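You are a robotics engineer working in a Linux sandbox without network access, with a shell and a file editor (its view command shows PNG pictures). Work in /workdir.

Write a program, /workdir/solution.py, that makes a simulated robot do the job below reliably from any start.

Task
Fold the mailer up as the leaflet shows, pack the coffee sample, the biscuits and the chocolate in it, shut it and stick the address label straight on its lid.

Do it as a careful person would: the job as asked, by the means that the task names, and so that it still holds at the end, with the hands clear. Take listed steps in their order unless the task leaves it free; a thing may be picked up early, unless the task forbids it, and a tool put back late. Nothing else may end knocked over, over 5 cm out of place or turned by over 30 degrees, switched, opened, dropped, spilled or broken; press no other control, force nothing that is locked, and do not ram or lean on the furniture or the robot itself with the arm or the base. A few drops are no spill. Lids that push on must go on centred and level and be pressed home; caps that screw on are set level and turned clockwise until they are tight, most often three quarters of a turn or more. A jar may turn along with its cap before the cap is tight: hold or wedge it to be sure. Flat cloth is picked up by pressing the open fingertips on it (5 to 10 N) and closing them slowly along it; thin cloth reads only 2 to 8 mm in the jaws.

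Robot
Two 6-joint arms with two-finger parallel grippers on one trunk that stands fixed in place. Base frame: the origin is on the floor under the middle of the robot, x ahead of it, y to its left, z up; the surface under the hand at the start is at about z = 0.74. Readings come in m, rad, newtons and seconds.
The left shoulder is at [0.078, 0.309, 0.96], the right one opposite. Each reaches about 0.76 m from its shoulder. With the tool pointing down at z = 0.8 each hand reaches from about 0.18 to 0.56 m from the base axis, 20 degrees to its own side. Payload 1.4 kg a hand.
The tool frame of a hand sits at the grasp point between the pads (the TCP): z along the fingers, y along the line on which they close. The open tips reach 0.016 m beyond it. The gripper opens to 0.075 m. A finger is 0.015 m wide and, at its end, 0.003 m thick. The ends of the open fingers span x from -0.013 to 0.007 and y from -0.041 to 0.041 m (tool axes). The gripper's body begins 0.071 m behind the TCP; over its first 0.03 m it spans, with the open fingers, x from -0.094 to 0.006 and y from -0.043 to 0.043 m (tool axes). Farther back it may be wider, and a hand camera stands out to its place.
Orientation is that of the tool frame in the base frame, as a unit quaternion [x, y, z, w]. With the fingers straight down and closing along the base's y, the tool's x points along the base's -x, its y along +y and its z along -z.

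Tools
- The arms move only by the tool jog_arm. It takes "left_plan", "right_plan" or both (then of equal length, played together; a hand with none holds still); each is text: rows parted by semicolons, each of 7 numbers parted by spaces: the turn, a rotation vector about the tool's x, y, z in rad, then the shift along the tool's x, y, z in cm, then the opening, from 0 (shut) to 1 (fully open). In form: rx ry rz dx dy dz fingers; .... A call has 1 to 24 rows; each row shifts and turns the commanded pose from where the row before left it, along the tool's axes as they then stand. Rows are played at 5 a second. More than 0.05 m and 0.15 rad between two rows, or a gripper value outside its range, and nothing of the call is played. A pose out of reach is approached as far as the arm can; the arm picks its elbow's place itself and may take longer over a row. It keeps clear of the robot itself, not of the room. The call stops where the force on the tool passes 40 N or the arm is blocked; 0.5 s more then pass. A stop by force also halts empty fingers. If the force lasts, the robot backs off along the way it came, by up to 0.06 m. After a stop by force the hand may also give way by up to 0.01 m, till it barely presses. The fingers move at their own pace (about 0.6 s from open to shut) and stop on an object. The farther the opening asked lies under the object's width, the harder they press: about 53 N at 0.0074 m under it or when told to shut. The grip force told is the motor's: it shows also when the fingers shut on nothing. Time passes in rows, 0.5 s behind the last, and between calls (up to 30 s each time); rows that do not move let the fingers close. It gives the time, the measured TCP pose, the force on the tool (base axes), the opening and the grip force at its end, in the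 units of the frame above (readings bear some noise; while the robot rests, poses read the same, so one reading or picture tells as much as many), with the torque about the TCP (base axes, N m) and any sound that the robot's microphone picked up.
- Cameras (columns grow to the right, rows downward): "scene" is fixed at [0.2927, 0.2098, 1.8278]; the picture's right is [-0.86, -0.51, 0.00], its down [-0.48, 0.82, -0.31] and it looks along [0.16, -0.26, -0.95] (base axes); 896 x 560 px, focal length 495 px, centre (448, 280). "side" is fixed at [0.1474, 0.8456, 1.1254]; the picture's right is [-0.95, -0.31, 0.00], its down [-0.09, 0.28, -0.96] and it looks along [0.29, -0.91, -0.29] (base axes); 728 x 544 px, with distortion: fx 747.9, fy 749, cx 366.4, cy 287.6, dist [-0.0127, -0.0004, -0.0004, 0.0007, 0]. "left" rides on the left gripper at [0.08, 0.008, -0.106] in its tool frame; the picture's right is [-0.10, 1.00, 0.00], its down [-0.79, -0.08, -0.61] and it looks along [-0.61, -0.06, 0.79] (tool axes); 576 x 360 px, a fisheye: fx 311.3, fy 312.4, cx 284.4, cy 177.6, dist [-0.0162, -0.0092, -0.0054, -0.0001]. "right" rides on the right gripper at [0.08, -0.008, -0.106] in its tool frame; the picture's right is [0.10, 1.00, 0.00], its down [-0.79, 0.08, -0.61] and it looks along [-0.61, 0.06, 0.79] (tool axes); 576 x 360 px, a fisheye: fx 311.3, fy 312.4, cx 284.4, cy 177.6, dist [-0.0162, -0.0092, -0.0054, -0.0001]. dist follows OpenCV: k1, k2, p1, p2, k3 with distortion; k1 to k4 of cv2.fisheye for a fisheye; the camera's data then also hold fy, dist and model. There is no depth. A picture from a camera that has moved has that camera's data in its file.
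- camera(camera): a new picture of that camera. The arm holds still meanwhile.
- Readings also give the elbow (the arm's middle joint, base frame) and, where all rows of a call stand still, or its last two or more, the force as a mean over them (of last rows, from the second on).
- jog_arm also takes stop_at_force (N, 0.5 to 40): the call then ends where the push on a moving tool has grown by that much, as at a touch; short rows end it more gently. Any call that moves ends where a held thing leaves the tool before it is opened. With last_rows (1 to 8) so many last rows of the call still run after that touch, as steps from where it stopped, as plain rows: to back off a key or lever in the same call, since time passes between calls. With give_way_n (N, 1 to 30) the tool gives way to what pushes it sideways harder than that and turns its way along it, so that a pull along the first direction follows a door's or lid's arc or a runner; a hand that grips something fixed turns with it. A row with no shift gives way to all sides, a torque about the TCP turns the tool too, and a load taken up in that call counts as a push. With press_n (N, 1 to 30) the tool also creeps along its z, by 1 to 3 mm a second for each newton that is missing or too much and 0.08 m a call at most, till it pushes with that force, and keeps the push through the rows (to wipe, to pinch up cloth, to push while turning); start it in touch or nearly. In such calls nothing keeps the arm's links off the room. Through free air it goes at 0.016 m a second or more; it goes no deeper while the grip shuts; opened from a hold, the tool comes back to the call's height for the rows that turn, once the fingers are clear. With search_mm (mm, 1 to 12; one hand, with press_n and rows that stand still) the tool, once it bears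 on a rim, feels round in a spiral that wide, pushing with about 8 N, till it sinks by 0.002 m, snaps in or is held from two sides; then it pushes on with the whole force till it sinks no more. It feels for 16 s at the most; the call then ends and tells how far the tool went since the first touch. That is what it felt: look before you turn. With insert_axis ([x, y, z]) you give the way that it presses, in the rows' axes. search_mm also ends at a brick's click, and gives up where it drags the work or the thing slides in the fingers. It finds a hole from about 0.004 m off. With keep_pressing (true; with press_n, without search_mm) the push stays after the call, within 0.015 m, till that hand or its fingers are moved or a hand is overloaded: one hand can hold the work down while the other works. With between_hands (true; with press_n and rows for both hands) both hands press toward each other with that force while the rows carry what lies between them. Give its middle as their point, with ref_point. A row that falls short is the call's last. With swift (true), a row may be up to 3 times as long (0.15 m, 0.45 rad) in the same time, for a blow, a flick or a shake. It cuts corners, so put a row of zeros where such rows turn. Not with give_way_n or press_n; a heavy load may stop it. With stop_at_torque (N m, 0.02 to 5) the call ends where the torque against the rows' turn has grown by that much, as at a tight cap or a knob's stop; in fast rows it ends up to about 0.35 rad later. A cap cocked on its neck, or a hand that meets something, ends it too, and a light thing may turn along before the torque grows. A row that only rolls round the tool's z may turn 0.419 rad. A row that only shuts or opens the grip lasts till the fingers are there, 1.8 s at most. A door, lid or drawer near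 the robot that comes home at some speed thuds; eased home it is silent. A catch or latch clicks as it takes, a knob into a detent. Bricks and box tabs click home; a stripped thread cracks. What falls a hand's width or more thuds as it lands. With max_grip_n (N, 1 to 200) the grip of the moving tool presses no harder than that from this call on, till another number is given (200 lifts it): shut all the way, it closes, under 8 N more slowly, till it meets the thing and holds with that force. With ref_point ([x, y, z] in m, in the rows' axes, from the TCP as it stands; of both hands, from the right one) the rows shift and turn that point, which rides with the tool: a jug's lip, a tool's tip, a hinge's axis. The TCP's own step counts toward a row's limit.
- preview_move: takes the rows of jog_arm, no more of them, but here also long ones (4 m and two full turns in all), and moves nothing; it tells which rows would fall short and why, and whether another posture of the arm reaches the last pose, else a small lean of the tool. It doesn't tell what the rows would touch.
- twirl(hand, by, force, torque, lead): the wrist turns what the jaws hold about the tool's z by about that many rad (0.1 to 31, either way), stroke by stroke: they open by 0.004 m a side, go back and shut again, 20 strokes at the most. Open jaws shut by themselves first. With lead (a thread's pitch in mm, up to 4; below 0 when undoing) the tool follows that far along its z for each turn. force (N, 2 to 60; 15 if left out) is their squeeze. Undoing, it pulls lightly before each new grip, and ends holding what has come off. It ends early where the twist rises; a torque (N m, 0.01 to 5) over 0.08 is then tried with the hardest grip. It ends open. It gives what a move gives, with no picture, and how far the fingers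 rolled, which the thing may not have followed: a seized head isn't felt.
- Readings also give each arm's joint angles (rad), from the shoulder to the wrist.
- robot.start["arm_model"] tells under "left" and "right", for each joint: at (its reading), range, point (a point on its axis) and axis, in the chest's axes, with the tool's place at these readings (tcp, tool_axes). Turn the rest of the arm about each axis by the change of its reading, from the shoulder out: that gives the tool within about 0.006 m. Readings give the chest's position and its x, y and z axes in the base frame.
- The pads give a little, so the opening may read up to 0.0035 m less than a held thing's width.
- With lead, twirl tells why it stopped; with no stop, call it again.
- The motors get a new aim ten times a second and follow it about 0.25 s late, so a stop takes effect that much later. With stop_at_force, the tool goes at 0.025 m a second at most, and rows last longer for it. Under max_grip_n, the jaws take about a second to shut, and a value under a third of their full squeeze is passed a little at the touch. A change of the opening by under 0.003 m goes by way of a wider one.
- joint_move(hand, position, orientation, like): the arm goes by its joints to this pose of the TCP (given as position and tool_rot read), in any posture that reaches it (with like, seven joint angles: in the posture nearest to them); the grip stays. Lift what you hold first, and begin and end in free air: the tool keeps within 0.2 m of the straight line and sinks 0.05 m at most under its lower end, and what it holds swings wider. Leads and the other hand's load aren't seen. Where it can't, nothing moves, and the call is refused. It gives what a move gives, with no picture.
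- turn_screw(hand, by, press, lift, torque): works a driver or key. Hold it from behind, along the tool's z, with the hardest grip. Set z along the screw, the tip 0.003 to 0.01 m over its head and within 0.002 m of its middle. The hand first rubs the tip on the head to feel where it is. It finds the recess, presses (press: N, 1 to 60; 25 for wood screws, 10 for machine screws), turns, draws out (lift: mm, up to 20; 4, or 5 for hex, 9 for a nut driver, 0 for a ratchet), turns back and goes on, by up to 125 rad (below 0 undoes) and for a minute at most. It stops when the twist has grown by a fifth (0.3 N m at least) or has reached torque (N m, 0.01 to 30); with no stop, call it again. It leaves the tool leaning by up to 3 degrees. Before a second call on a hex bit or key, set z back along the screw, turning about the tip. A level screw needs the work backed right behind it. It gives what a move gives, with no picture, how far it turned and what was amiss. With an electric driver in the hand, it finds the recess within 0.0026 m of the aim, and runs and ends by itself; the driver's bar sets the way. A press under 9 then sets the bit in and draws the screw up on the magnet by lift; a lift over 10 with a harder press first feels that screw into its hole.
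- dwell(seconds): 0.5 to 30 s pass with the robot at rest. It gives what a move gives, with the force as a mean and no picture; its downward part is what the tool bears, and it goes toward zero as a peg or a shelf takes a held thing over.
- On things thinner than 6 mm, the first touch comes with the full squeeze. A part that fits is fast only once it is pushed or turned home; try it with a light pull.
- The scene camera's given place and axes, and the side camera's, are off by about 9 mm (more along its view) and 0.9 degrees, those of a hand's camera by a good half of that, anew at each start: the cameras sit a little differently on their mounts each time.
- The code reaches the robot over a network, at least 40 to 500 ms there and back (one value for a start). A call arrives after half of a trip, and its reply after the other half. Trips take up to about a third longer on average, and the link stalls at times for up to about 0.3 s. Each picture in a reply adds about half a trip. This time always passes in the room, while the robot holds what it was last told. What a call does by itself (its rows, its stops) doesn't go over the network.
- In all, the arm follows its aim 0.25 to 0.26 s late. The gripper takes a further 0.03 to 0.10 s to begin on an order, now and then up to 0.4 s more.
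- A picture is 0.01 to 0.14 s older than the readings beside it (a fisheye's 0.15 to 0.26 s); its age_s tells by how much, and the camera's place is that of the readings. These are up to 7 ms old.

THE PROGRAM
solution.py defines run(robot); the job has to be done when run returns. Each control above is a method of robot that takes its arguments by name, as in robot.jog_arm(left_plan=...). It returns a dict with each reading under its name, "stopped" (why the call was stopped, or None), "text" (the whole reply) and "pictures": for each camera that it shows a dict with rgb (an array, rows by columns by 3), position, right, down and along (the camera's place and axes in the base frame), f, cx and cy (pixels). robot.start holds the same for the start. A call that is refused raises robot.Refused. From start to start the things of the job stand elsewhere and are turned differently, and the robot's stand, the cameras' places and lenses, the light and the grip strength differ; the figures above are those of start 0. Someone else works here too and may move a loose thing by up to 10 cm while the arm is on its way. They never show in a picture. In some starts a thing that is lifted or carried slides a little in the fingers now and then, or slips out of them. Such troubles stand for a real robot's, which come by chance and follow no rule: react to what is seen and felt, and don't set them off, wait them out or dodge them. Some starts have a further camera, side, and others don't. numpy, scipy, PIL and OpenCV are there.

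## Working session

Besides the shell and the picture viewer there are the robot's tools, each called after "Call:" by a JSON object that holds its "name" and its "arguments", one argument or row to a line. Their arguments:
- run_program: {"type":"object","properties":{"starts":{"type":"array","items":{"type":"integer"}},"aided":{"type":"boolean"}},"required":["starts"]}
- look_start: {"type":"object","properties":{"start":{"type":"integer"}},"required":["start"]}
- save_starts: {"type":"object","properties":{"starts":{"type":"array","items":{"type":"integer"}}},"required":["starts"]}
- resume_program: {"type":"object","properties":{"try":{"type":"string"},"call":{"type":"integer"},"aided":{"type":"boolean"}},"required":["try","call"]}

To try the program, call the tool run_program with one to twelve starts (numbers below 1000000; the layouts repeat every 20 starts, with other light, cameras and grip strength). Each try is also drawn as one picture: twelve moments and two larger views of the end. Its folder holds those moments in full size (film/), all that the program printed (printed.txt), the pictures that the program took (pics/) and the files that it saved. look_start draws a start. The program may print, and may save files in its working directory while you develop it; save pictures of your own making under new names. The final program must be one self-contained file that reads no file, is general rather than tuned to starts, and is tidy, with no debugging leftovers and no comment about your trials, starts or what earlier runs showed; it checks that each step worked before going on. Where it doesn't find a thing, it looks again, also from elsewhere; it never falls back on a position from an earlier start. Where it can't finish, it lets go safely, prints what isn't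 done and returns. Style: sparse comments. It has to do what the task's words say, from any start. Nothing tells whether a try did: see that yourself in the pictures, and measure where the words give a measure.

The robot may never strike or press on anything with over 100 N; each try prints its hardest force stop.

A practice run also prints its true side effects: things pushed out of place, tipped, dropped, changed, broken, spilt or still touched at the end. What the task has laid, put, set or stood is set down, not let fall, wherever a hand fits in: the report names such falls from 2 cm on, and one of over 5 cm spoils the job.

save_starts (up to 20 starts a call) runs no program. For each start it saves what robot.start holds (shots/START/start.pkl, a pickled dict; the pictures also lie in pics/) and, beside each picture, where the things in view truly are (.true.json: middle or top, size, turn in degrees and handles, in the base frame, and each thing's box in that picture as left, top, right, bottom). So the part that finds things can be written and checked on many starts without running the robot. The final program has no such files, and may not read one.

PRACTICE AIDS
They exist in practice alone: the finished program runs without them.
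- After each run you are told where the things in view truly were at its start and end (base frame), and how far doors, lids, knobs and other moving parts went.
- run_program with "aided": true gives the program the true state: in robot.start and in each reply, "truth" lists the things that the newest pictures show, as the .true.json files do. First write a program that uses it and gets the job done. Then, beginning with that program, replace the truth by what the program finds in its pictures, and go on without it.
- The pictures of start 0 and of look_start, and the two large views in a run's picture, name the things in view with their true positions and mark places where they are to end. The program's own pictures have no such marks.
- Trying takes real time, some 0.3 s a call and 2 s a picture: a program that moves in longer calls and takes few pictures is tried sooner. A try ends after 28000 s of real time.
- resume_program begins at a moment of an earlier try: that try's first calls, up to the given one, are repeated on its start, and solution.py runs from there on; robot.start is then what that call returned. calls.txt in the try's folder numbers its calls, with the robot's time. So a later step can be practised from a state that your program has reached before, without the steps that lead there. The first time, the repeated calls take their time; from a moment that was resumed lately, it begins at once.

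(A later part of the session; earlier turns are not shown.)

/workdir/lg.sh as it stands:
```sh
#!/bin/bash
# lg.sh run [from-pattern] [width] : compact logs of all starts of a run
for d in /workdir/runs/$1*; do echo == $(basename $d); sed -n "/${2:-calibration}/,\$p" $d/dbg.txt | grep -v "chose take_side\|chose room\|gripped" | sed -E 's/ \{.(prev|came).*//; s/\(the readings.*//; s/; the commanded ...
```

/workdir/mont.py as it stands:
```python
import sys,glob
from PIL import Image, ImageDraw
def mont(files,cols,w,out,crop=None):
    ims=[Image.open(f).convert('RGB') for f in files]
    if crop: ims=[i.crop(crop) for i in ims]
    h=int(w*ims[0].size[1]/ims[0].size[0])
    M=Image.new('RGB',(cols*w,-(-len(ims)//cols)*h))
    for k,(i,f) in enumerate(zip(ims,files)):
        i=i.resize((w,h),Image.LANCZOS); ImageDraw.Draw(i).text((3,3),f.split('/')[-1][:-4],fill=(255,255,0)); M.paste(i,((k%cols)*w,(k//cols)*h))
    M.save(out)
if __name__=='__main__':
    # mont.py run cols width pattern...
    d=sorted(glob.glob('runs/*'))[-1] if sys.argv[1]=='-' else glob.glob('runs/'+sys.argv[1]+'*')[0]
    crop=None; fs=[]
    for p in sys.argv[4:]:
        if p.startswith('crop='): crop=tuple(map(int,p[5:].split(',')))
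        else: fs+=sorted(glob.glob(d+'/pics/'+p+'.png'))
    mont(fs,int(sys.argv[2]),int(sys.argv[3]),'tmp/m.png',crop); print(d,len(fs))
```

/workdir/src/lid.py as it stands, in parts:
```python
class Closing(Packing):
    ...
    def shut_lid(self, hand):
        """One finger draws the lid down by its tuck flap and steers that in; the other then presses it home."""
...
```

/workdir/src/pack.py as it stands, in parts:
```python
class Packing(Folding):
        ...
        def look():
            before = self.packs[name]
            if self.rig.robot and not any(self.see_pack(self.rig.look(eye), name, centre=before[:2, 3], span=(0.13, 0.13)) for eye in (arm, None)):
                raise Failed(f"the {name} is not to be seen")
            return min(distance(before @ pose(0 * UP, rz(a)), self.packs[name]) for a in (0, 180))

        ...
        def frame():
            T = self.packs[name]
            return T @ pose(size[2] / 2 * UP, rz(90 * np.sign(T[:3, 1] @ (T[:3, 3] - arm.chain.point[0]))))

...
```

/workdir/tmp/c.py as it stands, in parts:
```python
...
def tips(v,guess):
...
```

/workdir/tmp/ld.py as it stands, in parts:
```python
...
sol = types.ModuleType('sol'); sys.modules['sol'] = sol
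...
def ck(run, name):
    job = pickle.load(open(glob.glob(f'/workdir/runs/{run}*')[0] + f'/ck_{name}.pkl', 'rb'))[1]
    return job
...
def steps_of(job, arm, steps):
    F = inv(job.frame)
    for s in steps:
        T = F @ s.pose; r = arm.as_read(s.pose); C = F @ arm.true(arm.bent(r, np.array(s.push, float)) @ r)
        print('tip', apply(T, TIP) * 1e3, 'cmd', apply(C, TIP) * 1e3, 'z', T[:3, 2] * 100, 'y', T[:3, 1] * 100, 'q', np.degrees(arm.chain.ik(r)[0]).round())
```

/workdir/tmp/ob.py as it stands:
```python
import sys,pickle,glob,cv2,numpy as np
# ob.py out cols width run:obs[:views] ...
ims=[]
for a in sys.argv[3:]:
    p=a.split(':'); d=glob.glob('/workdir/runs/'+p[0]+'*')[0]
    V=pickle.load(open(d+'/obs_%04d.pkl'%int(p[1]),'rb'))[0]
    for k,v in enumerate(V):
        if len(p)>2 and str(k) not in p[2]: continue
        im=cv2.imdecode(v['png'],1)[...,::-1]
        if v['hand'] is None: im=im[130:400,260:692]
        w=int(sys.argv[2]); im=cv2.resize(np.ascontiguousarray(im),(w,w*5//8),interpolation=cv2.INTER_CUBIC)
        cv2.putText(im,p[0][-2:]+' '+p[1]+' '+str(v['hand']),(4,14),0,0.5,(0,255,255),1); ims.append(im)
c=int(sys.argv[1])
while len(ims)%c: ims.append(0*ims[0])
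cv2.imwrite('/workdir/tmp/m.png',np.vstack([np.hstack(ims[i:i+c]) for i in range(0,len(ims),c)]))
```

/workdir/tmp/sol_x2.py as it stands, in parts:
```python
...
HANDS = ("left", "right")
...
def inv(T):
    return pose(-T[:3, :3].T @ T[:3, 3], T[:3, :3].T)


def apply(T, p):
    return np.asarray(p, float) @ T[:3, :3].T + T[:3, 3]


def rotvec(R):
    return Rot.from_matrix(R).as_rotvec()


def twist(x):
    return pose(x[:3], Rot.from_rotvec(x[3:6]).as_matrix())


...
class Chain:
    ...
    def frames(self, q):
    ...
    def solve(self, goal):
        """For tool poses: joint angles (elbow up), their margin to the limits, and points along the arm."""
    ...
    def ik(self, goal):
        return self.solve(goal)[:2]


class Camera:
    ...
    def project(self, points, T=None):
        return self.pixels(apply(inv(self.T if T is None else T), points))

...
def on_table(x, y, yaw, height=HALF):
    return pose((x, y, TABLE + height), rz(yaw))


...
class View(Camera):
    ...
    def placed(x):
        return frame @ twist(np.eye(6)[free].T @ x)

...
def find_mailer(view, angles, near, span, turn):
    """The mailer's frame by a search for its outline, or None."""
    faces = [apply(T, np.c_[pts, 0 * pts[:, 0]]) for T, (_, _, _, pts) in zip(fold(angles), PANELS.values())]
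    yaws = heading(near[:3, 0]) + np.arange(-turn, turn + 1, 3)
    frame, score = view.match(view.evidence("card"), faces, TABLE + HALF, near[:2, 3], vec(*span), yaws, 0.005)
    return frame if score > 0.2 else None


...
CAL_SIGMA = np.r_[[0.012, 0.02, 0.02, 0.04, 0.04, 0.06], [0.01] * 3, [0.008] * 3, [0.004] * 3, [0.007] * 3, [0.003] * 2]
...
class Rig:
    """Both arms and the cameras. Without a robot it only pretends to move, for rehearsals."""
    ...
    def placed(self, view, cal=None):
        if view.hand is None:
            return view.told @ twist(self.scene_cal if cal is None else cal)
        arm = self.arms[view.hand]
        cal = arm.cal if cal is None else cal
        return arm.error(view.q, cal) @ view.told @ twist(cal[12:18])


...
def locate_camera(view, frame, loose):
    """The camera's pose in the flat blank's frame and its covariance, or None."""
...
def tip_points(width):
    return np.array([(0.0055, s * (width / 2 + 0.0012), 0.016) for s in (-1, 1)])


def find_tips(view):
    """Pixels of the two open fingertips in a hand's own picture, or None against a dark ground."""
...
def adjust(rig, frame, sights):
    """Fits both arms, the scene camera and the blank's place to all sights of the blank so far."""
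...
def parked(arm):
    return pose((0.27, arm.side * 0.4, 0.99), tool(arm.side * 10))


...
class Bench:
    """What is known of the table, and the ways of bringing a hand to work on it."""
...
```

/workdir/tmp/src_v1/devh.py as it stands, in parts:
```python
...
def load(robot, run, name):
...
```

```bash
cd /workdir; cat > tmp/recal.py <<'E'
from ld import *
import json
from PIL import Image
n=sys.argv[2]; d=glob.glob(f'/workdir/runs/{sys.argv[1]}_start{n}')[0]
start=pickle.load(open(f'/workdir/shots/{n}/start.pkl','rb'))
class R:
    Refused=RuntimeError
    def camera(s,camera): return dict(text='',pictures={camera:s.pic})
r=R(); r.start=start; rig=Rig(r)
mount={h:inv(rig.arms[h].read)@Camera(start['pictures'][h]).T for h in HANDS}
for a in rig.arms.values(): a.read=parked(a); a.q=a.chain.ik(a.read)[0]
files=sorted(glob.glob(d+'/pics/*.png'))[4:17]; sights=[]
for f in files:
    r.pic=dict(json.load(open(f[:-3]+'json')),rgb=np.array(Image.open(f).convert('RGB'))); h=f[:-4].split('_')[-1]
    if h=='scene':
        view=rig.look(); frame=find_mailer(view,{},on_table(0.4,-0.05,0),(0.22,0.4),60); sights=[(view,*locate_camera(view,frame,False))]; frame,_=adjust(rig,frame,sights); continue
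    a=rig.arms[h]; a.read=Camera(r.pic).T@inv(mount[h]); a.q=a.chain.ik(a.read)[0]; a.width=0.075
    view=rig.look(a); view.tips=find_tips(view); s=locate_camera(view,frame,sum(v.hand==h for v,_,_ in sights)<3)
    if s is not None: sights.append((view,*s)); frame,m=adjust(rig,frame,sights); print(h,m,None if view.tips is None else view.tips.ravel())
    a.read=parked(a); a.q=a.chain.ik(a.read)[0]
for view,seen,cov in sights:
    D=inv(frame@seen)@rig.placed(view); x=np.r_[D[:3,3],rotvec(D[:3,:3])]
    print(view.hand, x[:3]*1e3, np.degrees(x[3:]).round(2), np.linalg.inv(np.linalg.cholesky(cov))@x, np.degrees(view.q).round() if view.hand else '')
for a in rig.arms.values():
    print(a.cal/CAL_SIGMA); v=[s[0] for s in sights if s[0].hand==a.name][0]
    print(v.project(apply(v.tool,tip_points(v.width)),v.told@twist(a.cal[12:18])).ravel())
print(rig.scene_cal*1e3)
E
cd tmp; python3 recal.py 080 38
```

```text
left 0.2665183151389901 [200.8 148.2 383.6 133. ]
left 1.8714358867757845 [200.7 148.2 383.8 133.2]
left 1.8414980137472294 [200.7 148.5 383.9 133.5]
left 2.4809191537495225 [200.6 148.2 383.8 133.2]
left 2.6328468524349162 [200.7 148.5 357.2 118.8]
left 2.795868924211582 [200.7 148.2 383.8 133.2]
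right 2.5345326906523566 [206.3 144.2 368.7 157. ]
right 2.4993821387695103 [206.4 144.2 368.5 156.8]
right 2.4068926858779065 [177.2 131.  368.7 157. ]
right 2.4328150227113423 [206.3 144.2 368.7 157. ]
right 2.527688397725158 [206.2 144.2 368.6 156.8]
right 2.596438440748878 [206.3 144.2 369.6 156.2]
None [-3.   3.1  0.6] [ 0.2  0.1 -0. ] [-0.3  0.3 -0.   0.1 -0.1 -0.1] 
left [ 0.8 -0.5  2.2] [-0.2 -0.8  0.2] [ 0.6 -0.5  3.7 -0.9 -5.5  2.3] [47. 43. 58. 62. 90.  0.]
left [-0.3  0.3  1.7] [ 0.1  0.6 -0.7] [-0.4  0.3  3.   0.2  5.  -5.3] [39. 55. 53. 65. 94. 47.]
left [-1.2 -0.2  1.3] [-0.4 -0.3  0.5] [-1.  -0.7  2.2 -3.5 -2.9  3.8] [ 49.  50.  68.  20.  86. -18.]
left [ 0.8  0.  -3.4] [ 0.2  0.3 -0.1] [ 0.8  0.4 -6.3  2.1  2.5 -0.4] [ 55.  53.  56.  49. 109. -15.]
left [1.8 1.6 1.4] [-0.1  0.4 -0.8] [ 1.4  2.6  1.7 -1.7  4.6 -5.9] [36. 57. 50. 46. 76. 28.]
left [-0.2 -0.4 -0.7] [ 0.4 -0.7  0.6] [-0.2 -0.7 -1.3  3.3 -5.5  5.4] [50. 59. 49. 59. 93.  2.]
right [ 2.8 -1.2  0.6] [-0.3  0.1 -0.2] [ 2.1 -1.9  1.2 -1.8  3.  -1.2] [21. 22. 93. 50. 90. -0.]
right [-1.2  3.1  1.7] [ 0.3 -0.1  0.5] [-1.2  4.3  1.8 -0.1 -2.   3.3] [ 7. 37. 88. 52. 92. 48.]
right [-0.   0.3  0.7] [-0.2  0.5 -0.1] [-0.   0.4  1.  -2.3  3.6 -0.8] [ 23.  18. 122.   1.  81. -18.]
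right [ 0.  -0.3 -1.2] [ 0.4 -0.2 -0.1] [ 0.  -0.4 -2.2  3.3 -1.2 -0.6] [ 27.  21. 111.  30. 106. -12.]
right [ 0.1 -0.9 -0.2] [-0.2 -0.8  0.6] [ 0.1 -1.3 -0.1 -0.5 -5.4  5.4] [  5.  28. 102.  27.  71.  27.]
right [ 0.6  1.2 -0. ] [ 0.1  0.3 -0.8] [ 0.6  1.5 -0.2 -0.2  2.6 -6.3] [22. 33. 97. 40. 90.  2.]
[-1.4 -3.6  0.8  1.4 -1.3 -0.5  0.7 -0.1 -2.1  0.5  1.7  0.9 -1.2 -0.2  3.1 -0.6  0.5 -0.5  2.7  0.7]
[201.7 148.2 381.6 134. ]
[-0.3 -3.4  0.9 -0.2  0.1 -1.  -0.2  0.8 -0.7  0.2  2.7 -0.2 -0.3 -0.8 -1.1 -0.  -0.1  0.9 -0.   0.5]
[208.1 145.1 367.5 157.2]
[ 3.1 -0.2  2.1 -5.6  7.   4.5]
```

```bash
cd /workdir; cat >> tmp/recal.py <<'E'
print('per-sight joint residuals (deg) and last move')
def jac(view):
    a=rig.arms[view.hand]; _,pts,axes=a.chain.frames(view.q); T=view.told
    return np.r_[T[:3,:3].T@np.cross(axes,T[:3,3]-pts).T, T[:3,:3].T@axes.T]
for sg in ([0,0,0,0,0,.8],[.1,.1,.1,.2,.2,.8],[0,0,0,0,.5,.8],[0,0,0,.5,0,.8],[.3,0,0,0,0,.8]):
    S=[(v,s,c if v.hand is None else c+jac(v)@np.diag(np.radians(sg)**2)@jac(v).T) for v,s,c in sights]
    for _ in range(2): frame,m=adjust(rig,frame,S)
    print(sg,m)
    if sg[1]:
        last={h:a.chain.ik(parked(a))[0] for h,a in rig.arms.items()}
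        for view,seen,cov in S[1:]:
            D=inv(frame@seen)@rig.placed(view); x=np.r_[D[:3,3],rotvec(D[:3,:3])]
            dq=-np.diag(np.radians(sg)**2)@jac(view).T@np.linalg.solve(cov,x)
            print(view.hand, (np.degrees(dq)*10).round(), np.degrees(view.q-last[view.hand]).round()); last[view.hand]=view.q
        for a in rig.arms.values(): print(a.cal/CAL_SIGMA)
E
cd tmp; python3 recal.py 080 38 | sed -n '/per-sight/,$p'; python3 recal.py 080 31 | sed -n '/per-sight/,$p'
```

```text
per-sight joint residuals (deg) and last move
[0, 0, 0, 0, 0, 0.8] 1.836624167183117
[0.1, 0.1, 0.1, 0.2, 0.2, 0.8] 1.1331711534231244
left [-1. -1.  0.  3.  3.  5.] [ 70.  43. -43. -15.   0.  13.]
left [ 1. -0. -0. -0. -2. -9.] [-8. 12. -5.  3.  4. 47.]
left [-2. -0.  0.  3.  2.  6.] [ 11.  -5.  15. -45.  -8. -65.]
left [ 1.  2. -0. -4. -3. -1.] [  6.   3. -12.  29.  23.   4.]
left [ 2.  0.  1.  1. -1. -9.] [-19.   4.  -6.  -3. -33.  43.]
left [-1. -1. -1. -3.  1.  7.] [ 14.   2.  -1.  13.  17. -26.]
right [-1. -0. -0.  2.  2.  2.] [ 44.  21.  -9. -28.   0.  13.]
right [ 2. -0.  1.  0. -1. -2.] [-14.  15.  -5.   2.   2.  48.]
right [-1.  0.  0.  0.  4.  2.] [ 16. -19.  34. -51. -11. -66.]
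right [ 1.  0. -0. -2. -2.  2.] [  4.   3. -12.  29.  25.   6.]
right [  1.  -0.  -0.   0.  -1. -12.] [-23.   7.  -9.  -3. -35.  38.]
right [-1.  0.  0. -0. -1.  7.] [ 17.   5.  -5.  13.  19. -24.]
[-1.4 -2.   0.4  1.4 -1.3 -0.3  0.6 -0.  -1.6 -0.4 -0.5  0.9 -1.  -0.4  3.4 -1.3 -0.4 -0.2  0.7  0.2]
[-0.2 -1.6  0.7 -0.1  0.1 -0.9 -0.1  0.7 -0.3  0.8 -0.2 -0.1 -0.4 -1.1 -0.7 -1.5  0.6  0.8 -0.   0.1]
[0, 0, 0, 0, 0.5, 0.8] 1.42510987635402
[0, 0, 0, 0.5, 0, 0.8] 1.6098515679482375
[0.3, 0, 0, 0, 0, 0.8] 1.2717491062058102
per-sight joint residuals (deg) and last move
[0, 0, 0, 0, 0, 0.8] 0.9275508951055759
[0.1, 0.1, 0.1, 0.2, 0.2, 0.8] 0.715532993401148
left [-0.  0.  0. -0.  0.  2.] [ 65.  29. -21. -24.   0.  13.]
left [ 2. -0.  0.  0. -1.  2.] [-13.   7.   7.  -1.  -1.  52.]
left [-1.  0.  0.  0.  2. -1.] [ 14. -12.  26. -49. -10. -65.]
left [ 0. -0. -0. -1.  0.  1.] [ 6.  1. -9. 29. 24.  5.]
left [ 0. -0. -0. -0. -1. -6.] [-24.   5.  -5.  -5. -35.  39.]
left [-0.  0.  0.  0. -1.  1.] [ 18.   9. -12.  16.  19. -25.]
right [-0.  0. -0.  1.  0. -0.] [ 63.  25. -15. -26.  -0.  13.]
right [ 1. -0. -1. -1. -1. -1.] [-13.   7.   7.  -6.  -0.  47.]
right [-1.  1.  0.  1.  1. -0.] [ 15. -13.  25. -48.  -8. -65.]
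right [-0.  0. -0.  0. -1.  0.] [  6.   1. -10.  30.  24.   5.]
right [ 1. -0.  0.  0. -1. -1.] [-25.   4.  -3.  -7. -35.  38.]
right [-0. -1.  1. -1.  1.  3.] [ 19.   9. -11.  15.  18. -24.]
[ 0.7 -1.5  1.  -0.   1.3 -1.8  0.1 -1.  -0.2 -0.3 -0.5 -0.5 -1.6 -0.6  1.3 -2.3 -0.  -0.9 -0.1 -0. ]
[ 0.4 -0.6  1.2  1.4  0.7  0.1  1.6  0.4  0.3  0.  -0.5  0.3  0.9  0.7  1.2 -2.7 -0.9  0.2  0.3  0. ]
[0, 0, 0, 0, 0.5, 0.8] 0.7525440537494099
[0, 0, 0, 0.5, 0, 0.8] 0.8562791077947718
[0.3, 0, 0, 0, 0, 0.8] 0.677181092500761
```

```bash
cd /workdir; ./lg.sh 080_start31 "CHECKPOINT fold_side_right" 170 | head -20; ls runs/080_start31/pics/*.png | xargs -n1 basename | tail -50 | tr '\n' ' '; echo; ls runs/080_start37/pics/*.png | xargs -n1 basename | tail -22 | tr '\n' ' '; ls runs/080_start37/film
```

```text
== 080_start31
[736] CHECKPOINT fold_side_right t=992 real=2017 pics=126
[737] chose pack 0 (0.345 -0.035 0) lack 1.1
[775] see (0.345 -0.036 -0) err [2.3 1.1] -0.5 419/521 back=85/84
[778] chose stow 0 coffee sample left False lack 0.0
[779] chose stow 0 coffee sample left False lack 0.0
[790] MISHAP the coffee sample is not packed the coffee sample is not to be seen
[795] see (0.344 -0.036 0) err [1.8 0.7] -0.2 626/726 Rtop=77/84
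[796] chose stow 0 coffee sample left False lack 0.0
[805] MISHAP the coffee sample is not packed the coffee sample is not to be seen
[810] see (0.345 -0.036 0) err [1.8 0.6] -0.2 612/705 Rtop=77/84
[811] chose stow 0 coffee sample left False lack 0.0
[822] MISHAP the coffee sample is not packed the coffee sample is not to be seen
[827] see (0.345 -0.036 0) err [1.8 0.6] -0.2 612/715 Rtop=77/84
[828] chose stow 0 coffee sample left False lack 0.0
[832] MISHAP the coffee sample is not packed the coffee sample is not to be seen
[837] see (0.345 -0.036 0) err [1.8 0.6] -0.1 610/697 Rtop=77/84
[838] chose stow 0 coffee sample left False lack 0.0
[849] MISHAP the coffee sample is not packed the coffee sample is not to be seen
[854] see (0.345 -0.036 0) err [1.8 0.7] -0.2 630/723 Rtop=77/84
863_left.png 864_right.png 865_scene.png 868_left.png 869_scene.png 872_scene.png 873_left.png 874_right.png 875_scene.png 885_left.png 886_scene.png 889_scene.png 890_left.png 891_right.png 892_scene.png 893_left.png 894_right.png 895_scene.png 896_scene.png 897_scene.png 898_scene.png 909_left.png 910_scene.png 913_scene.png 914_left.png 915_right.png 916_scene.png 927_left.png 928_scene.png 931_scene.png 932_left.png 933_right.png 934_scene.png 942_left.png 943_scene.png 946_scene.png 947_left.png 948_right.png 949_scene.png 959_left.png 960_scene.png 963_scene.png 964_left.png 965_right.png 966_scene.png 976_left.png 977_scene.png 980_scene.png 981_left.png 982_right.png 
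894_left.png 895_right.png 896_scene.png 899_scene.png 900_scene.png 901_left.png 902_right.png 903_scene.png 904_scene.png 914_left.png 941_left.png 968_scene.png 969_left.png 988_scene.png 989_left.png 990_right.png 991_scene.png 994_scene.png 995_scene.png 996_left.png 997_right.png 998_scene.png 00_0s.png
01_200s.png
02_503s.png
03_918s.png
04_1060s.png
05_1140s.png
06_1211s.png
07_1282s.png
08_1316s.png
09_1420s.png
10_1528s.png
11_1602s.png
```

```bash
cd /workdir; python3 mont.py 080_start31 2 640 '909_*' '910_*'; cp tmp/m.png tmp/m1.png;  python3 tmp/ob.py 3 520 080_start37:1111 080_start37:1149 080_start37:1162; grep -n "solid\|1111\|11[2-4][0-9]\]" runs/080_start37/dbg.txt | cut -c1-200; sed -n 1112,1150p runs/080_start37/calls.txt | grep -v preview | tr '\n' ';'
```

```text
runs/080_start31 2
115:[1111]  see (0.340 -0.039 -1) err [ 0.1 -0.8] 0.0 522/640 lid=-4/-2 tuck=47/47 Lbear=97/90 
116:[1111]  chose shut_lid 0 left lack 0.0
117:[1122]  see (0.342 -0.039 -2) err [ 1.7 -1.2] -0.8 121/167 Rtop=80/85 Lbear=97/90 Rbear=98/90 
118:[1149]  see (0.327 -0.030 -2) err [-1.1  0.8] -0.0 306/330 lid=70/70 tuck=17/50 back=84/84 Rtop=80/85 Rbear=98/90 
119:[1149]  chose shut_lid 0 left lack 0.0
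1113 1541.3 s jog_arm;1115 1542.6 s jog_arm;1116 1543.7 s jog_arm;1118 1545.0 s jog_arm;1120 1546.3 s jog_arm;1121 1546.6 s camera;1122 1547.2 s camera;1124 1550.3 s jog_arm;1126 1551.6 s jog_arm;1127 1552.6 s jog_arm;1128 1553.6 s jog_arm;1130 1558.5 s jog_arm;1132 1563.2 s jog_arm;1134 1564.6 s jog_arm;1135 1565.6 s jog_arm;1136 1566.7 s jog_arm;1138 1568.0 s jog_arm;1140 1570.3 s jog_arm;1142 1574.8 s jog_arm;1144 1576.2 s jog_arm;1146 1577.7 s jog_arm;1147 1578.1 s camera;1148 1578.7 s camera;1149 1579.2 s camera;
```

View /workdir/tmp/m1.png

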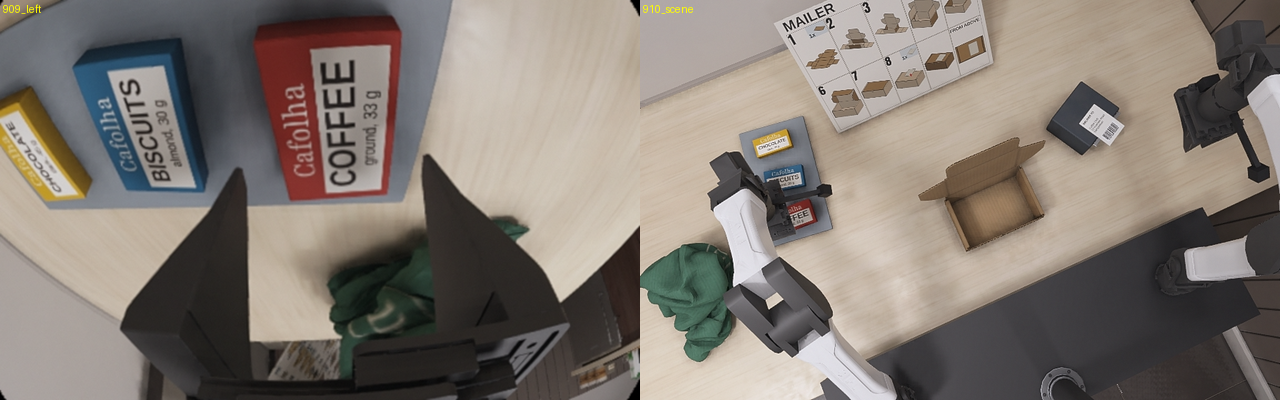

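View /workdir/tmp/m.png

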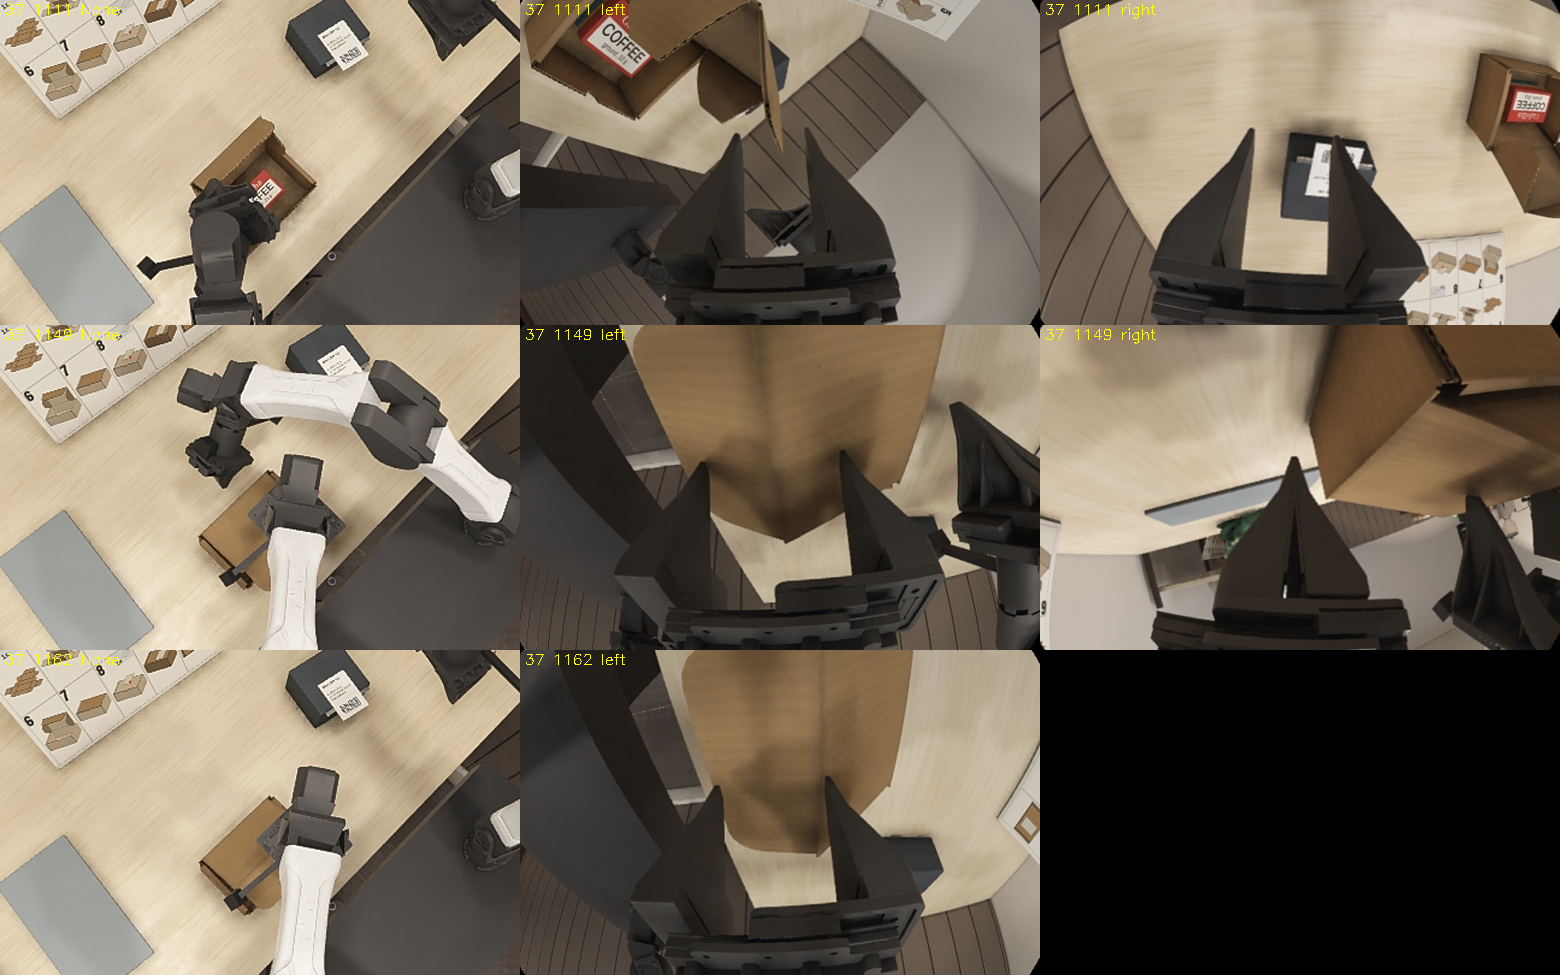

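```bash
cd /workdir; sed -n '/def shut/,/def square/p' tmp/src_v1/lid.py | head -60; cat > tmp/a.py <<'E'
from ld import *
job = ck('080_start37','bend_tuck_left'); job.angles.update(lid=-4,tuck=47); job.frame=on_table(.342,-.039,-2); print(job.angles['back'],job.angles['front'])
_p = sol.Bench.plan
def p(self, arm, *a, **k):
    s = _p(self, arm, *a, **k); print(arm.name); steps_of(self, arm, s); return s
sol.Bench.plan = p
job.shut_lid('left')
E
cd tmp; python3 a.py | tail -19
```

```text
    def shut_lid(self, arm):
        """One finger draws the lid down by its tuck flap and steers that in; the other then presses it home."""
        upright, now = 90 - self.angles["back"], self.angles["tuck"]

        def touches(aside):
            def on(name, u, off, lid, tuck, lean, width, force):
                angles = {"lid": upright + lid, "tuck": tuck}
                at, face = (self.on(name, (u, 0, z - off), angles) for z in (0, 1))
                turn = rot((0, -1, 0), lean) @ tool(-arm.side * 90, np.interp(lid, (0, 58), (aside, aside / 3)))
                tip = pad(turn, width, vec(-1 if name == "tuck" else 1, 0, 0)) + vec(0.005, 0, 0)
                return self.touch(at, turn, tip, width, push=force * unit(face - at), angles=angles, without=("tuck", "lid") * bool(force))

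            path = [on("tuck", 283, off, self.angles["lid"] - upright, now, 0, 0.058, 0) for off in (30, 8)]
            for lid, tuck, off, lean, force in ((10, 54, 3, 0, 0.3), (25, 62, 2, 0, 0.6), (40, 77, 2, 4, 1), (48, 100, 2, 12, 2),
                                                (55, 116, 2, 20, 2.5), (63, 114, 2, 27, 2.5)):
                path.append(on("tuck", 283, off, lid, max(tuck, now), lean, 0.058, force))
            for lid, u, lean, width, force in ((68, 195, 20, 0.062, 1), (74, 200, 5, 0.075, 1.5), (82, 206, 0, 0.075, 2), (90, 208, 0, 0.075, 4)):
                path.append(on("lid", u, 1.5, lid, 90, lean, width, force))
            return path + [on("lid", 208, 40, 90, 90, 0, 0.075, 0)]

        steps, other = self.plan(arm, map(touches, (30, 40, 48))), self.rig.other(arm)
        half = self.planned[4].angles

        def backing(aside, lean):
            turn = rot((0, 1, 0), lean) @ tool(-other.side * 90, aside)
            return [self.touch(self.on("back", (111 + up, 0, -off)), turn, angles=half, without=("back",) * (off < 9), give=(0, 10, 15))
                    for up, off in ((15, 25), (0, 12), (0, 4))]

        stop = self.plan(other, (backing(aside, lean) for lean in (20, 12) for aside in (40, 48, 30)), steps[4:])
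        self.perform(arm, steps[:5], 0.05)
        self.angles.update(half)
        self.perform(other, stop, 0.03)
        self.rig.move({arm: steps[5:-1]}, speed=0.04)
        self.rig.move({other: stop[0]})
        self.rig.move({arm: steps[-1]})
        self.angles.update(lid=upright + 90, tuck=90)
85.2351985711548 85.51839450348356
left
tip [110.3  -4.  237. ] cmd [110.3  -4.  237. ] z [  0.  -74.3 -66.9] y [100.   0.   0.] q [ 29.  41.  54.  60.  48. -51.]
tip [ 93.   -4.  223.4] cmd [ 93.   -4.  223.4] z [  0.  -74.3 -66.9] y [100.   0.   0.] q [ 30.  36.  65.  53.  49. -50.]
tip [ 40.1  -4.4 206.6] cmd [ 38.9  -3.9 205. ] z [  0.  -67.5 -73.7] y [100.   0.   0.] q [ 36.  27.  81.  48.  55. -46.]
tip [  6.7  -5.  181.1] cmd [  5.7  -3.7 178.5] z [  0.  -56.2 -82.7] y [100.   0.   0.] q [ 41.  26.  85.  48.  64. -44.]
tip [-15.3  -5.4 146.2] cmd [-13.8  -3.8 143.7] z [  6.3 -43.7 -89.7] y [99.8  0.   7. ] q [ 47.  26.  91.  44.  74. -41.]
tip [-14.   -5.6 122.5] cmd [ -6.   -4.4 122.6] z [ 19.3 -36.7 -91. ] y [97.8  0.  20.8] q [ 51.  26.  98.  35.  84. -40.]
tip [ -9.4  -5.7 108.9] cmd [  3.1  -6.2 114.3] z [ 32.6 -30.3 -89.5] y [94.   0.  34.2] q [ 55.  26. 102.  29.  94. -40.]
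tip [-15.   -5.8  97.7] cmd [ -3.3  -6.4 104.5] z [ 43.6 -27.6 -85.6] y [89.1  0.  45.4] q [ 59.  26. 108.  20. 102. -39.]
tip [-24.3  -5.8  87.6] cmd [-28.5  -3.3  83. ] z [ 32.9 -27.6 -90.3] y [94.   0.  34.2] q [ 57.  28. 105.  26.  96. -38.]
tip [-39.3  -5.8  90. ] cmd [-44.   -2.7  84.8] z [  8.4 -27.6 -95.8] y [99.6  0.   8.7] q [ 53.  32.  94.  41.  83. -37.]
tip [-47.4  -5.8  84.6] cmd [-51.4  -2.2  78.5] z [  0.  -27.6 -96.1] y [100.   0.   0.] q [ 52.  34.  91.  45.  79. -37.]
tip [-50.4  -5.8  74.1] cmd [-55.1   1.1  62.7] z [  0.  -27.6 -96.1] y [100.   0.   0.] q [ 53.  35.  93.  43.  79. -37.]
tip [-50.4  -5.8 112.6] cmd [-50.4  -5.8 112.6] z [  0.  -27.6 -96.1] y [100.   0.   0.] q [ 53.  32.  88.  50.  79. -37.]
right
tip [89.5  0.  64.7] cmd [89.5  0.  64.7] z [-26.2  64.3 -72. ] y [-94.    0.   34.2] q [ 23.  48.  77.  50.  46. -53.]
tip [75.3 -0.  50.8] cmd [75.3  0.  50.8] z [-24.2  70.7 -66.4] y [-94.    0.   34.2] q [ 22.  46.  88.  39.  42. -51.]
tip [67.3  0.  51.5] cmd [67.3  0.  51.5] z [-24.2  70.7 -66.4] y [-94.    0.   34.2] q [ 22.  44.  91.  37.  42. -51.]
```

```bash
cd /workdir; ls runs | tail -32 | tr '\n' ' '; for d in $(grep -l "def shut_lid" runs/*/solution.py | xargs -n1 dirname | head -14); do echo == $d; grep -i "tuck\|wing" $d/dbg.txt | tail -5 | cut -c1-260; done
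```

```text
060_start17 061_start17 062_start17 063_start17 064_start17 065_start17 066_start17 067_start17 068_start17 069_start17 070_start17 071_start17 072_start17 073_start17 074_start17 075_start17 076_start1 076_start17 077_start1 077_start17 077_start3 077_start4 078_start1 079_start17 080_start21 080_start22 080_start24 080_start26 080_start29 080_start31 080_start37 080_start38 == runs/064_start17
[517] CHECKPOINT wings
[526] left [0.351, -0.043, 0.743] 2.000 2 back=83 Ltop=80 Lwing=104 lid=2 Rbackear=90 Rinner=99 Router=90 Rtop=81 Rwing=172
[546] tuck [0.296, -0.059, 0.741] 22.000 0 back=83 Lwing=103 Rbackear=90 Rfrontear=90 Rinner=99 Router=90 Rtop=81 Rwing=103 tuck=5
[557] tuck [0.296, -0.059, 0.741] 22.000 0 back=83 Lbackear=90 Linner=99 Ltop=80 Lwing=103 Rbackear=90 Rtop=81 Rwing=103 tuck=5
[557] CHECKPOINT tuck
== runs/065_start17
[710] wings [0.354, -0.04, 0.741] -2.000 0 back=83 Lbackear=90 Lfrontear=90 Linner=99 Louter=90 Ltop=80 Lwing=103 Rwing=103
[710] CHECKPOINT wings
[720]   pinched 0.002 {'lid': np.float64(-8.1), 'tuck': np.float64(95.0)}
[732] tuck [0.354, -0.041, 0.741] -2.000 0 back=83 Lbackear=90 Lfrontear=90 Linner=99 Louter=90 Ltop=80 Lwing=103 Rwing=103 tuck=47
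[732] CHECKPOINT tuck
== runs/066_start17
== runs/067_start17
[796] shut [0.306, -0.055, 0.741] -3.000 0 back=83 front=85 Lbackear=90 Linner=99 Louter=90 Ltop=80 Lwing=103 lid=19 Rtop=81 Rwing=103 tuck=82
[800] shut [0.294, -0.052, 0.741] -2.000 0 Rbackear=90 Rfrontear=90 Rinner=99 Router=90 Rtop=81 Rwing=103 tuck=51
== runs/068_start17
[796] shut [0.373, -0.036, 0.741] -2.000 0 front=85 Lfrontear=90 Ltop=80 Lwing=103 lid=75 Rfrontear=90 Rinner=99 Rtop=81 Rwing=103 tuck=31
[800] shut [0.375, -0.033, 0.741] -5.000 0 Ltop=80 lid=57 Rfrontear=90 Rinner=99 Router=90 Rtop=81 Rwing=103 tuck=40
== runs/069_start17
[794] shut [0.353, -0.04, 0.741] -1.000 0 back=83 front=84 Lbackear=90 Ltop=80 Lwing=103 lid=99 Rinner=99 Rtop=81 Rwing=103 tuck=80
[798] shut [0.353, -0.04, 0.741] -1.000 0 back=83 Lbackear=90 Linner=99 Ltop=80 Lwing=103 lid=99 Rinner=99 Router=90 Rtop=81 Rwing=103
== runs/070_start17
== runs/071_start17
== runs/072_start17
== runs/073_start17
[932] CHECKPOINT stuck
[967] end [0.358, -0.022, 0.741] 2.000 0 Lbackear=90 Lfrontear=90 Linner=99 Louter=90 Ltop=80 Lwing=103 lid=99 Rfrontear=90 Rinner=99 Router=90 Rtop=81 Rwing=103
== runs/074_start17
[991] touch {'front': 84.5, 'back': 83.3, 'lid': 99.0, 'tuck': 79.7, 'left top': 80.4, 'left inner': 99.0, 'left wing': 102.8} 0
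[997] 4N {'front': 91.1, 'back': 83.4, 'lid': 98.9, 'tuck': 80.1, 'left top': 80.4, 'left inner': 99.0, 'left wing': 102.8} 0
[1004] 8N {'front': 91.1, 'back': 89.4, 'lid': 92.8, 'tuck': 86.8, 'left top': 80.4, 'left inner': 99.0, 'left wing': 102.8} 0
[1010] free {'front': 91.1, 'back': 89.4, 'lid': 92.8, 'tuck': 86.8, 'left top': 80.4, 'left inner': 99.0, 'left wing': 102.8} 0
[1015] later {'front': 91.1, 'back': 89.4, 'lid': 92.8, 'tuck': 86.8, 'left top': 80.4, 'left inner': 99.0, 'left wing': 102.8} 0
== runs/075_start17
== runs/076_start1
[236]  chose swing_back_wall 0 left left 50 lack 0.0
[267]  chose swing_back_wall 0 left left 50 lack 0.0
[310]  chose swing_back_wall 0 left left 50 lack 0.0
    self.until(lambda: self.angles["back"] > least, lambda: self.perform(Folding.swing_back_wall, self.handles(to)),
== runs/076_start17
[233]  chose swing_back_wall 0 left left 50 lack 0.0
[268]  chose swing_back_wall 0 left left 50 lack 0.0
[307]  chose swing_back_wall 0 left left 50 lack 0.0
    self.until(lambda: self.angles["back"] > least, lambda: self.perform(Folding.swing_back_wall, self.handles(to)),xargs: dirname: terminated by signal 13
```

```bash
cd /workdir; ./lg.sh 080_start21 "CHECKPOINT fold_back " 230 | head -30; python3 tmp/ob.py 3 520 080_start21:324 080_start21:355 080_start21:406; ls runs/080_start21/obs* | xargs -n1 basename | tr '\n' ' '
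```

```text
== 080_start21
[264] CHECKPOINT fold_back t=437 real=888 pics=55
[265] chose fold_front 1 (0.375 -0.035 0) left lack 3.0
[304] see (0.372 -0.040 0) err [-0.5 -0.9] -0.6 662/856 back=40/40
[324] see (0.372 -0.038 1) err [-9.1 -0.3] -0.1 285/441 floor=35 back=47/39 tilt 36
[355] see (0.373 -0.037 1) err [0.1 -0.5] -0.1 775/1092 front=29/37 floor=5 Lfear=2/0 Rfear=-6/0 back=47/40
[375] see (0.374 -0.038 1) err [0.4 -0.9] 0.1 360/507 back=47/40 front=29/37 Rfear=-6/0
[381] over l tip [-13.3 49.7 23.9] miss [-6. -0.7 12.6] w 0.0 f [-8. 4. 28.]
[387] see (0.374 -0.037 1) err [0.4 -0.5] -0.1 402/574 front=87/94 floor=4 Lfear=-42/-43 Rfear=-42/-43 back=47/40
[387] plan work sweep_ear left lack 3.2 left front ear choice 0
[406] see (0.371 -0.037 0) err [-1.9 -0.3] -0.3 485/718 Lfear=88/87 front=79/84 back=47/40
[406] plan work sweep_ear right lack 3.0 right front ear choice 0
[431] see (0.372 -0.037 1) err [-1.3 -0.6] 0.2 358/594 back=47/40
[431] plan work sweep_ear right lack 3.0 right front ear choice 0
[455] see (0.372 -0.037 1) err [-0.8 -0.] 0.1 355/740 Rfear=90/90 front=75/81 back=47/40
[458] see (0.371 -0.037 1) err [-1.1 -0.8] 0.2 443/690 front=75/81 Rtop=-5/-0 WIDE
[458] see (0.372 -0.037 1) err [-0.5 -0.3] 0.0 565/736 WIDE
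[458] see (0.373 -0.038 1) err [0.7 -1.8] 0.4 320/592 back=87/40 front=1/81 Louter=57/0 Ltop=44/0 Rfear=-3/90 WIDE
[460] CRASH TimeoutError('stage too long') ['fold_up:2166', 'attempt:2155', 'fold_front:1528', 'clear:1403', 'park:1326', 'go:1320', 'move:783', 'play:742', 'call:714', 'call:2222']
[460] END real=1553 pics=87
obs_0067.pkl obs_0078.pkl obs_0097.pkl obs_0107.pkl obs_0125.pkl obs_0144.pkl obs_0161.pkl obs_0172.pkl obs_0190.pkl obs_0200.pkl obs_0220.pkl obs_0229.pkl obs_0264.pkl obs_0279.pkl obs_0304.pkl obs_0314.pkl obs_0324.pkl obs_0355.pkl obs_0375.pkl obs_0387.pkl obs_0406.pkl obs_0431.pkl obs_0455.pkl obs_0458.pkl 
```

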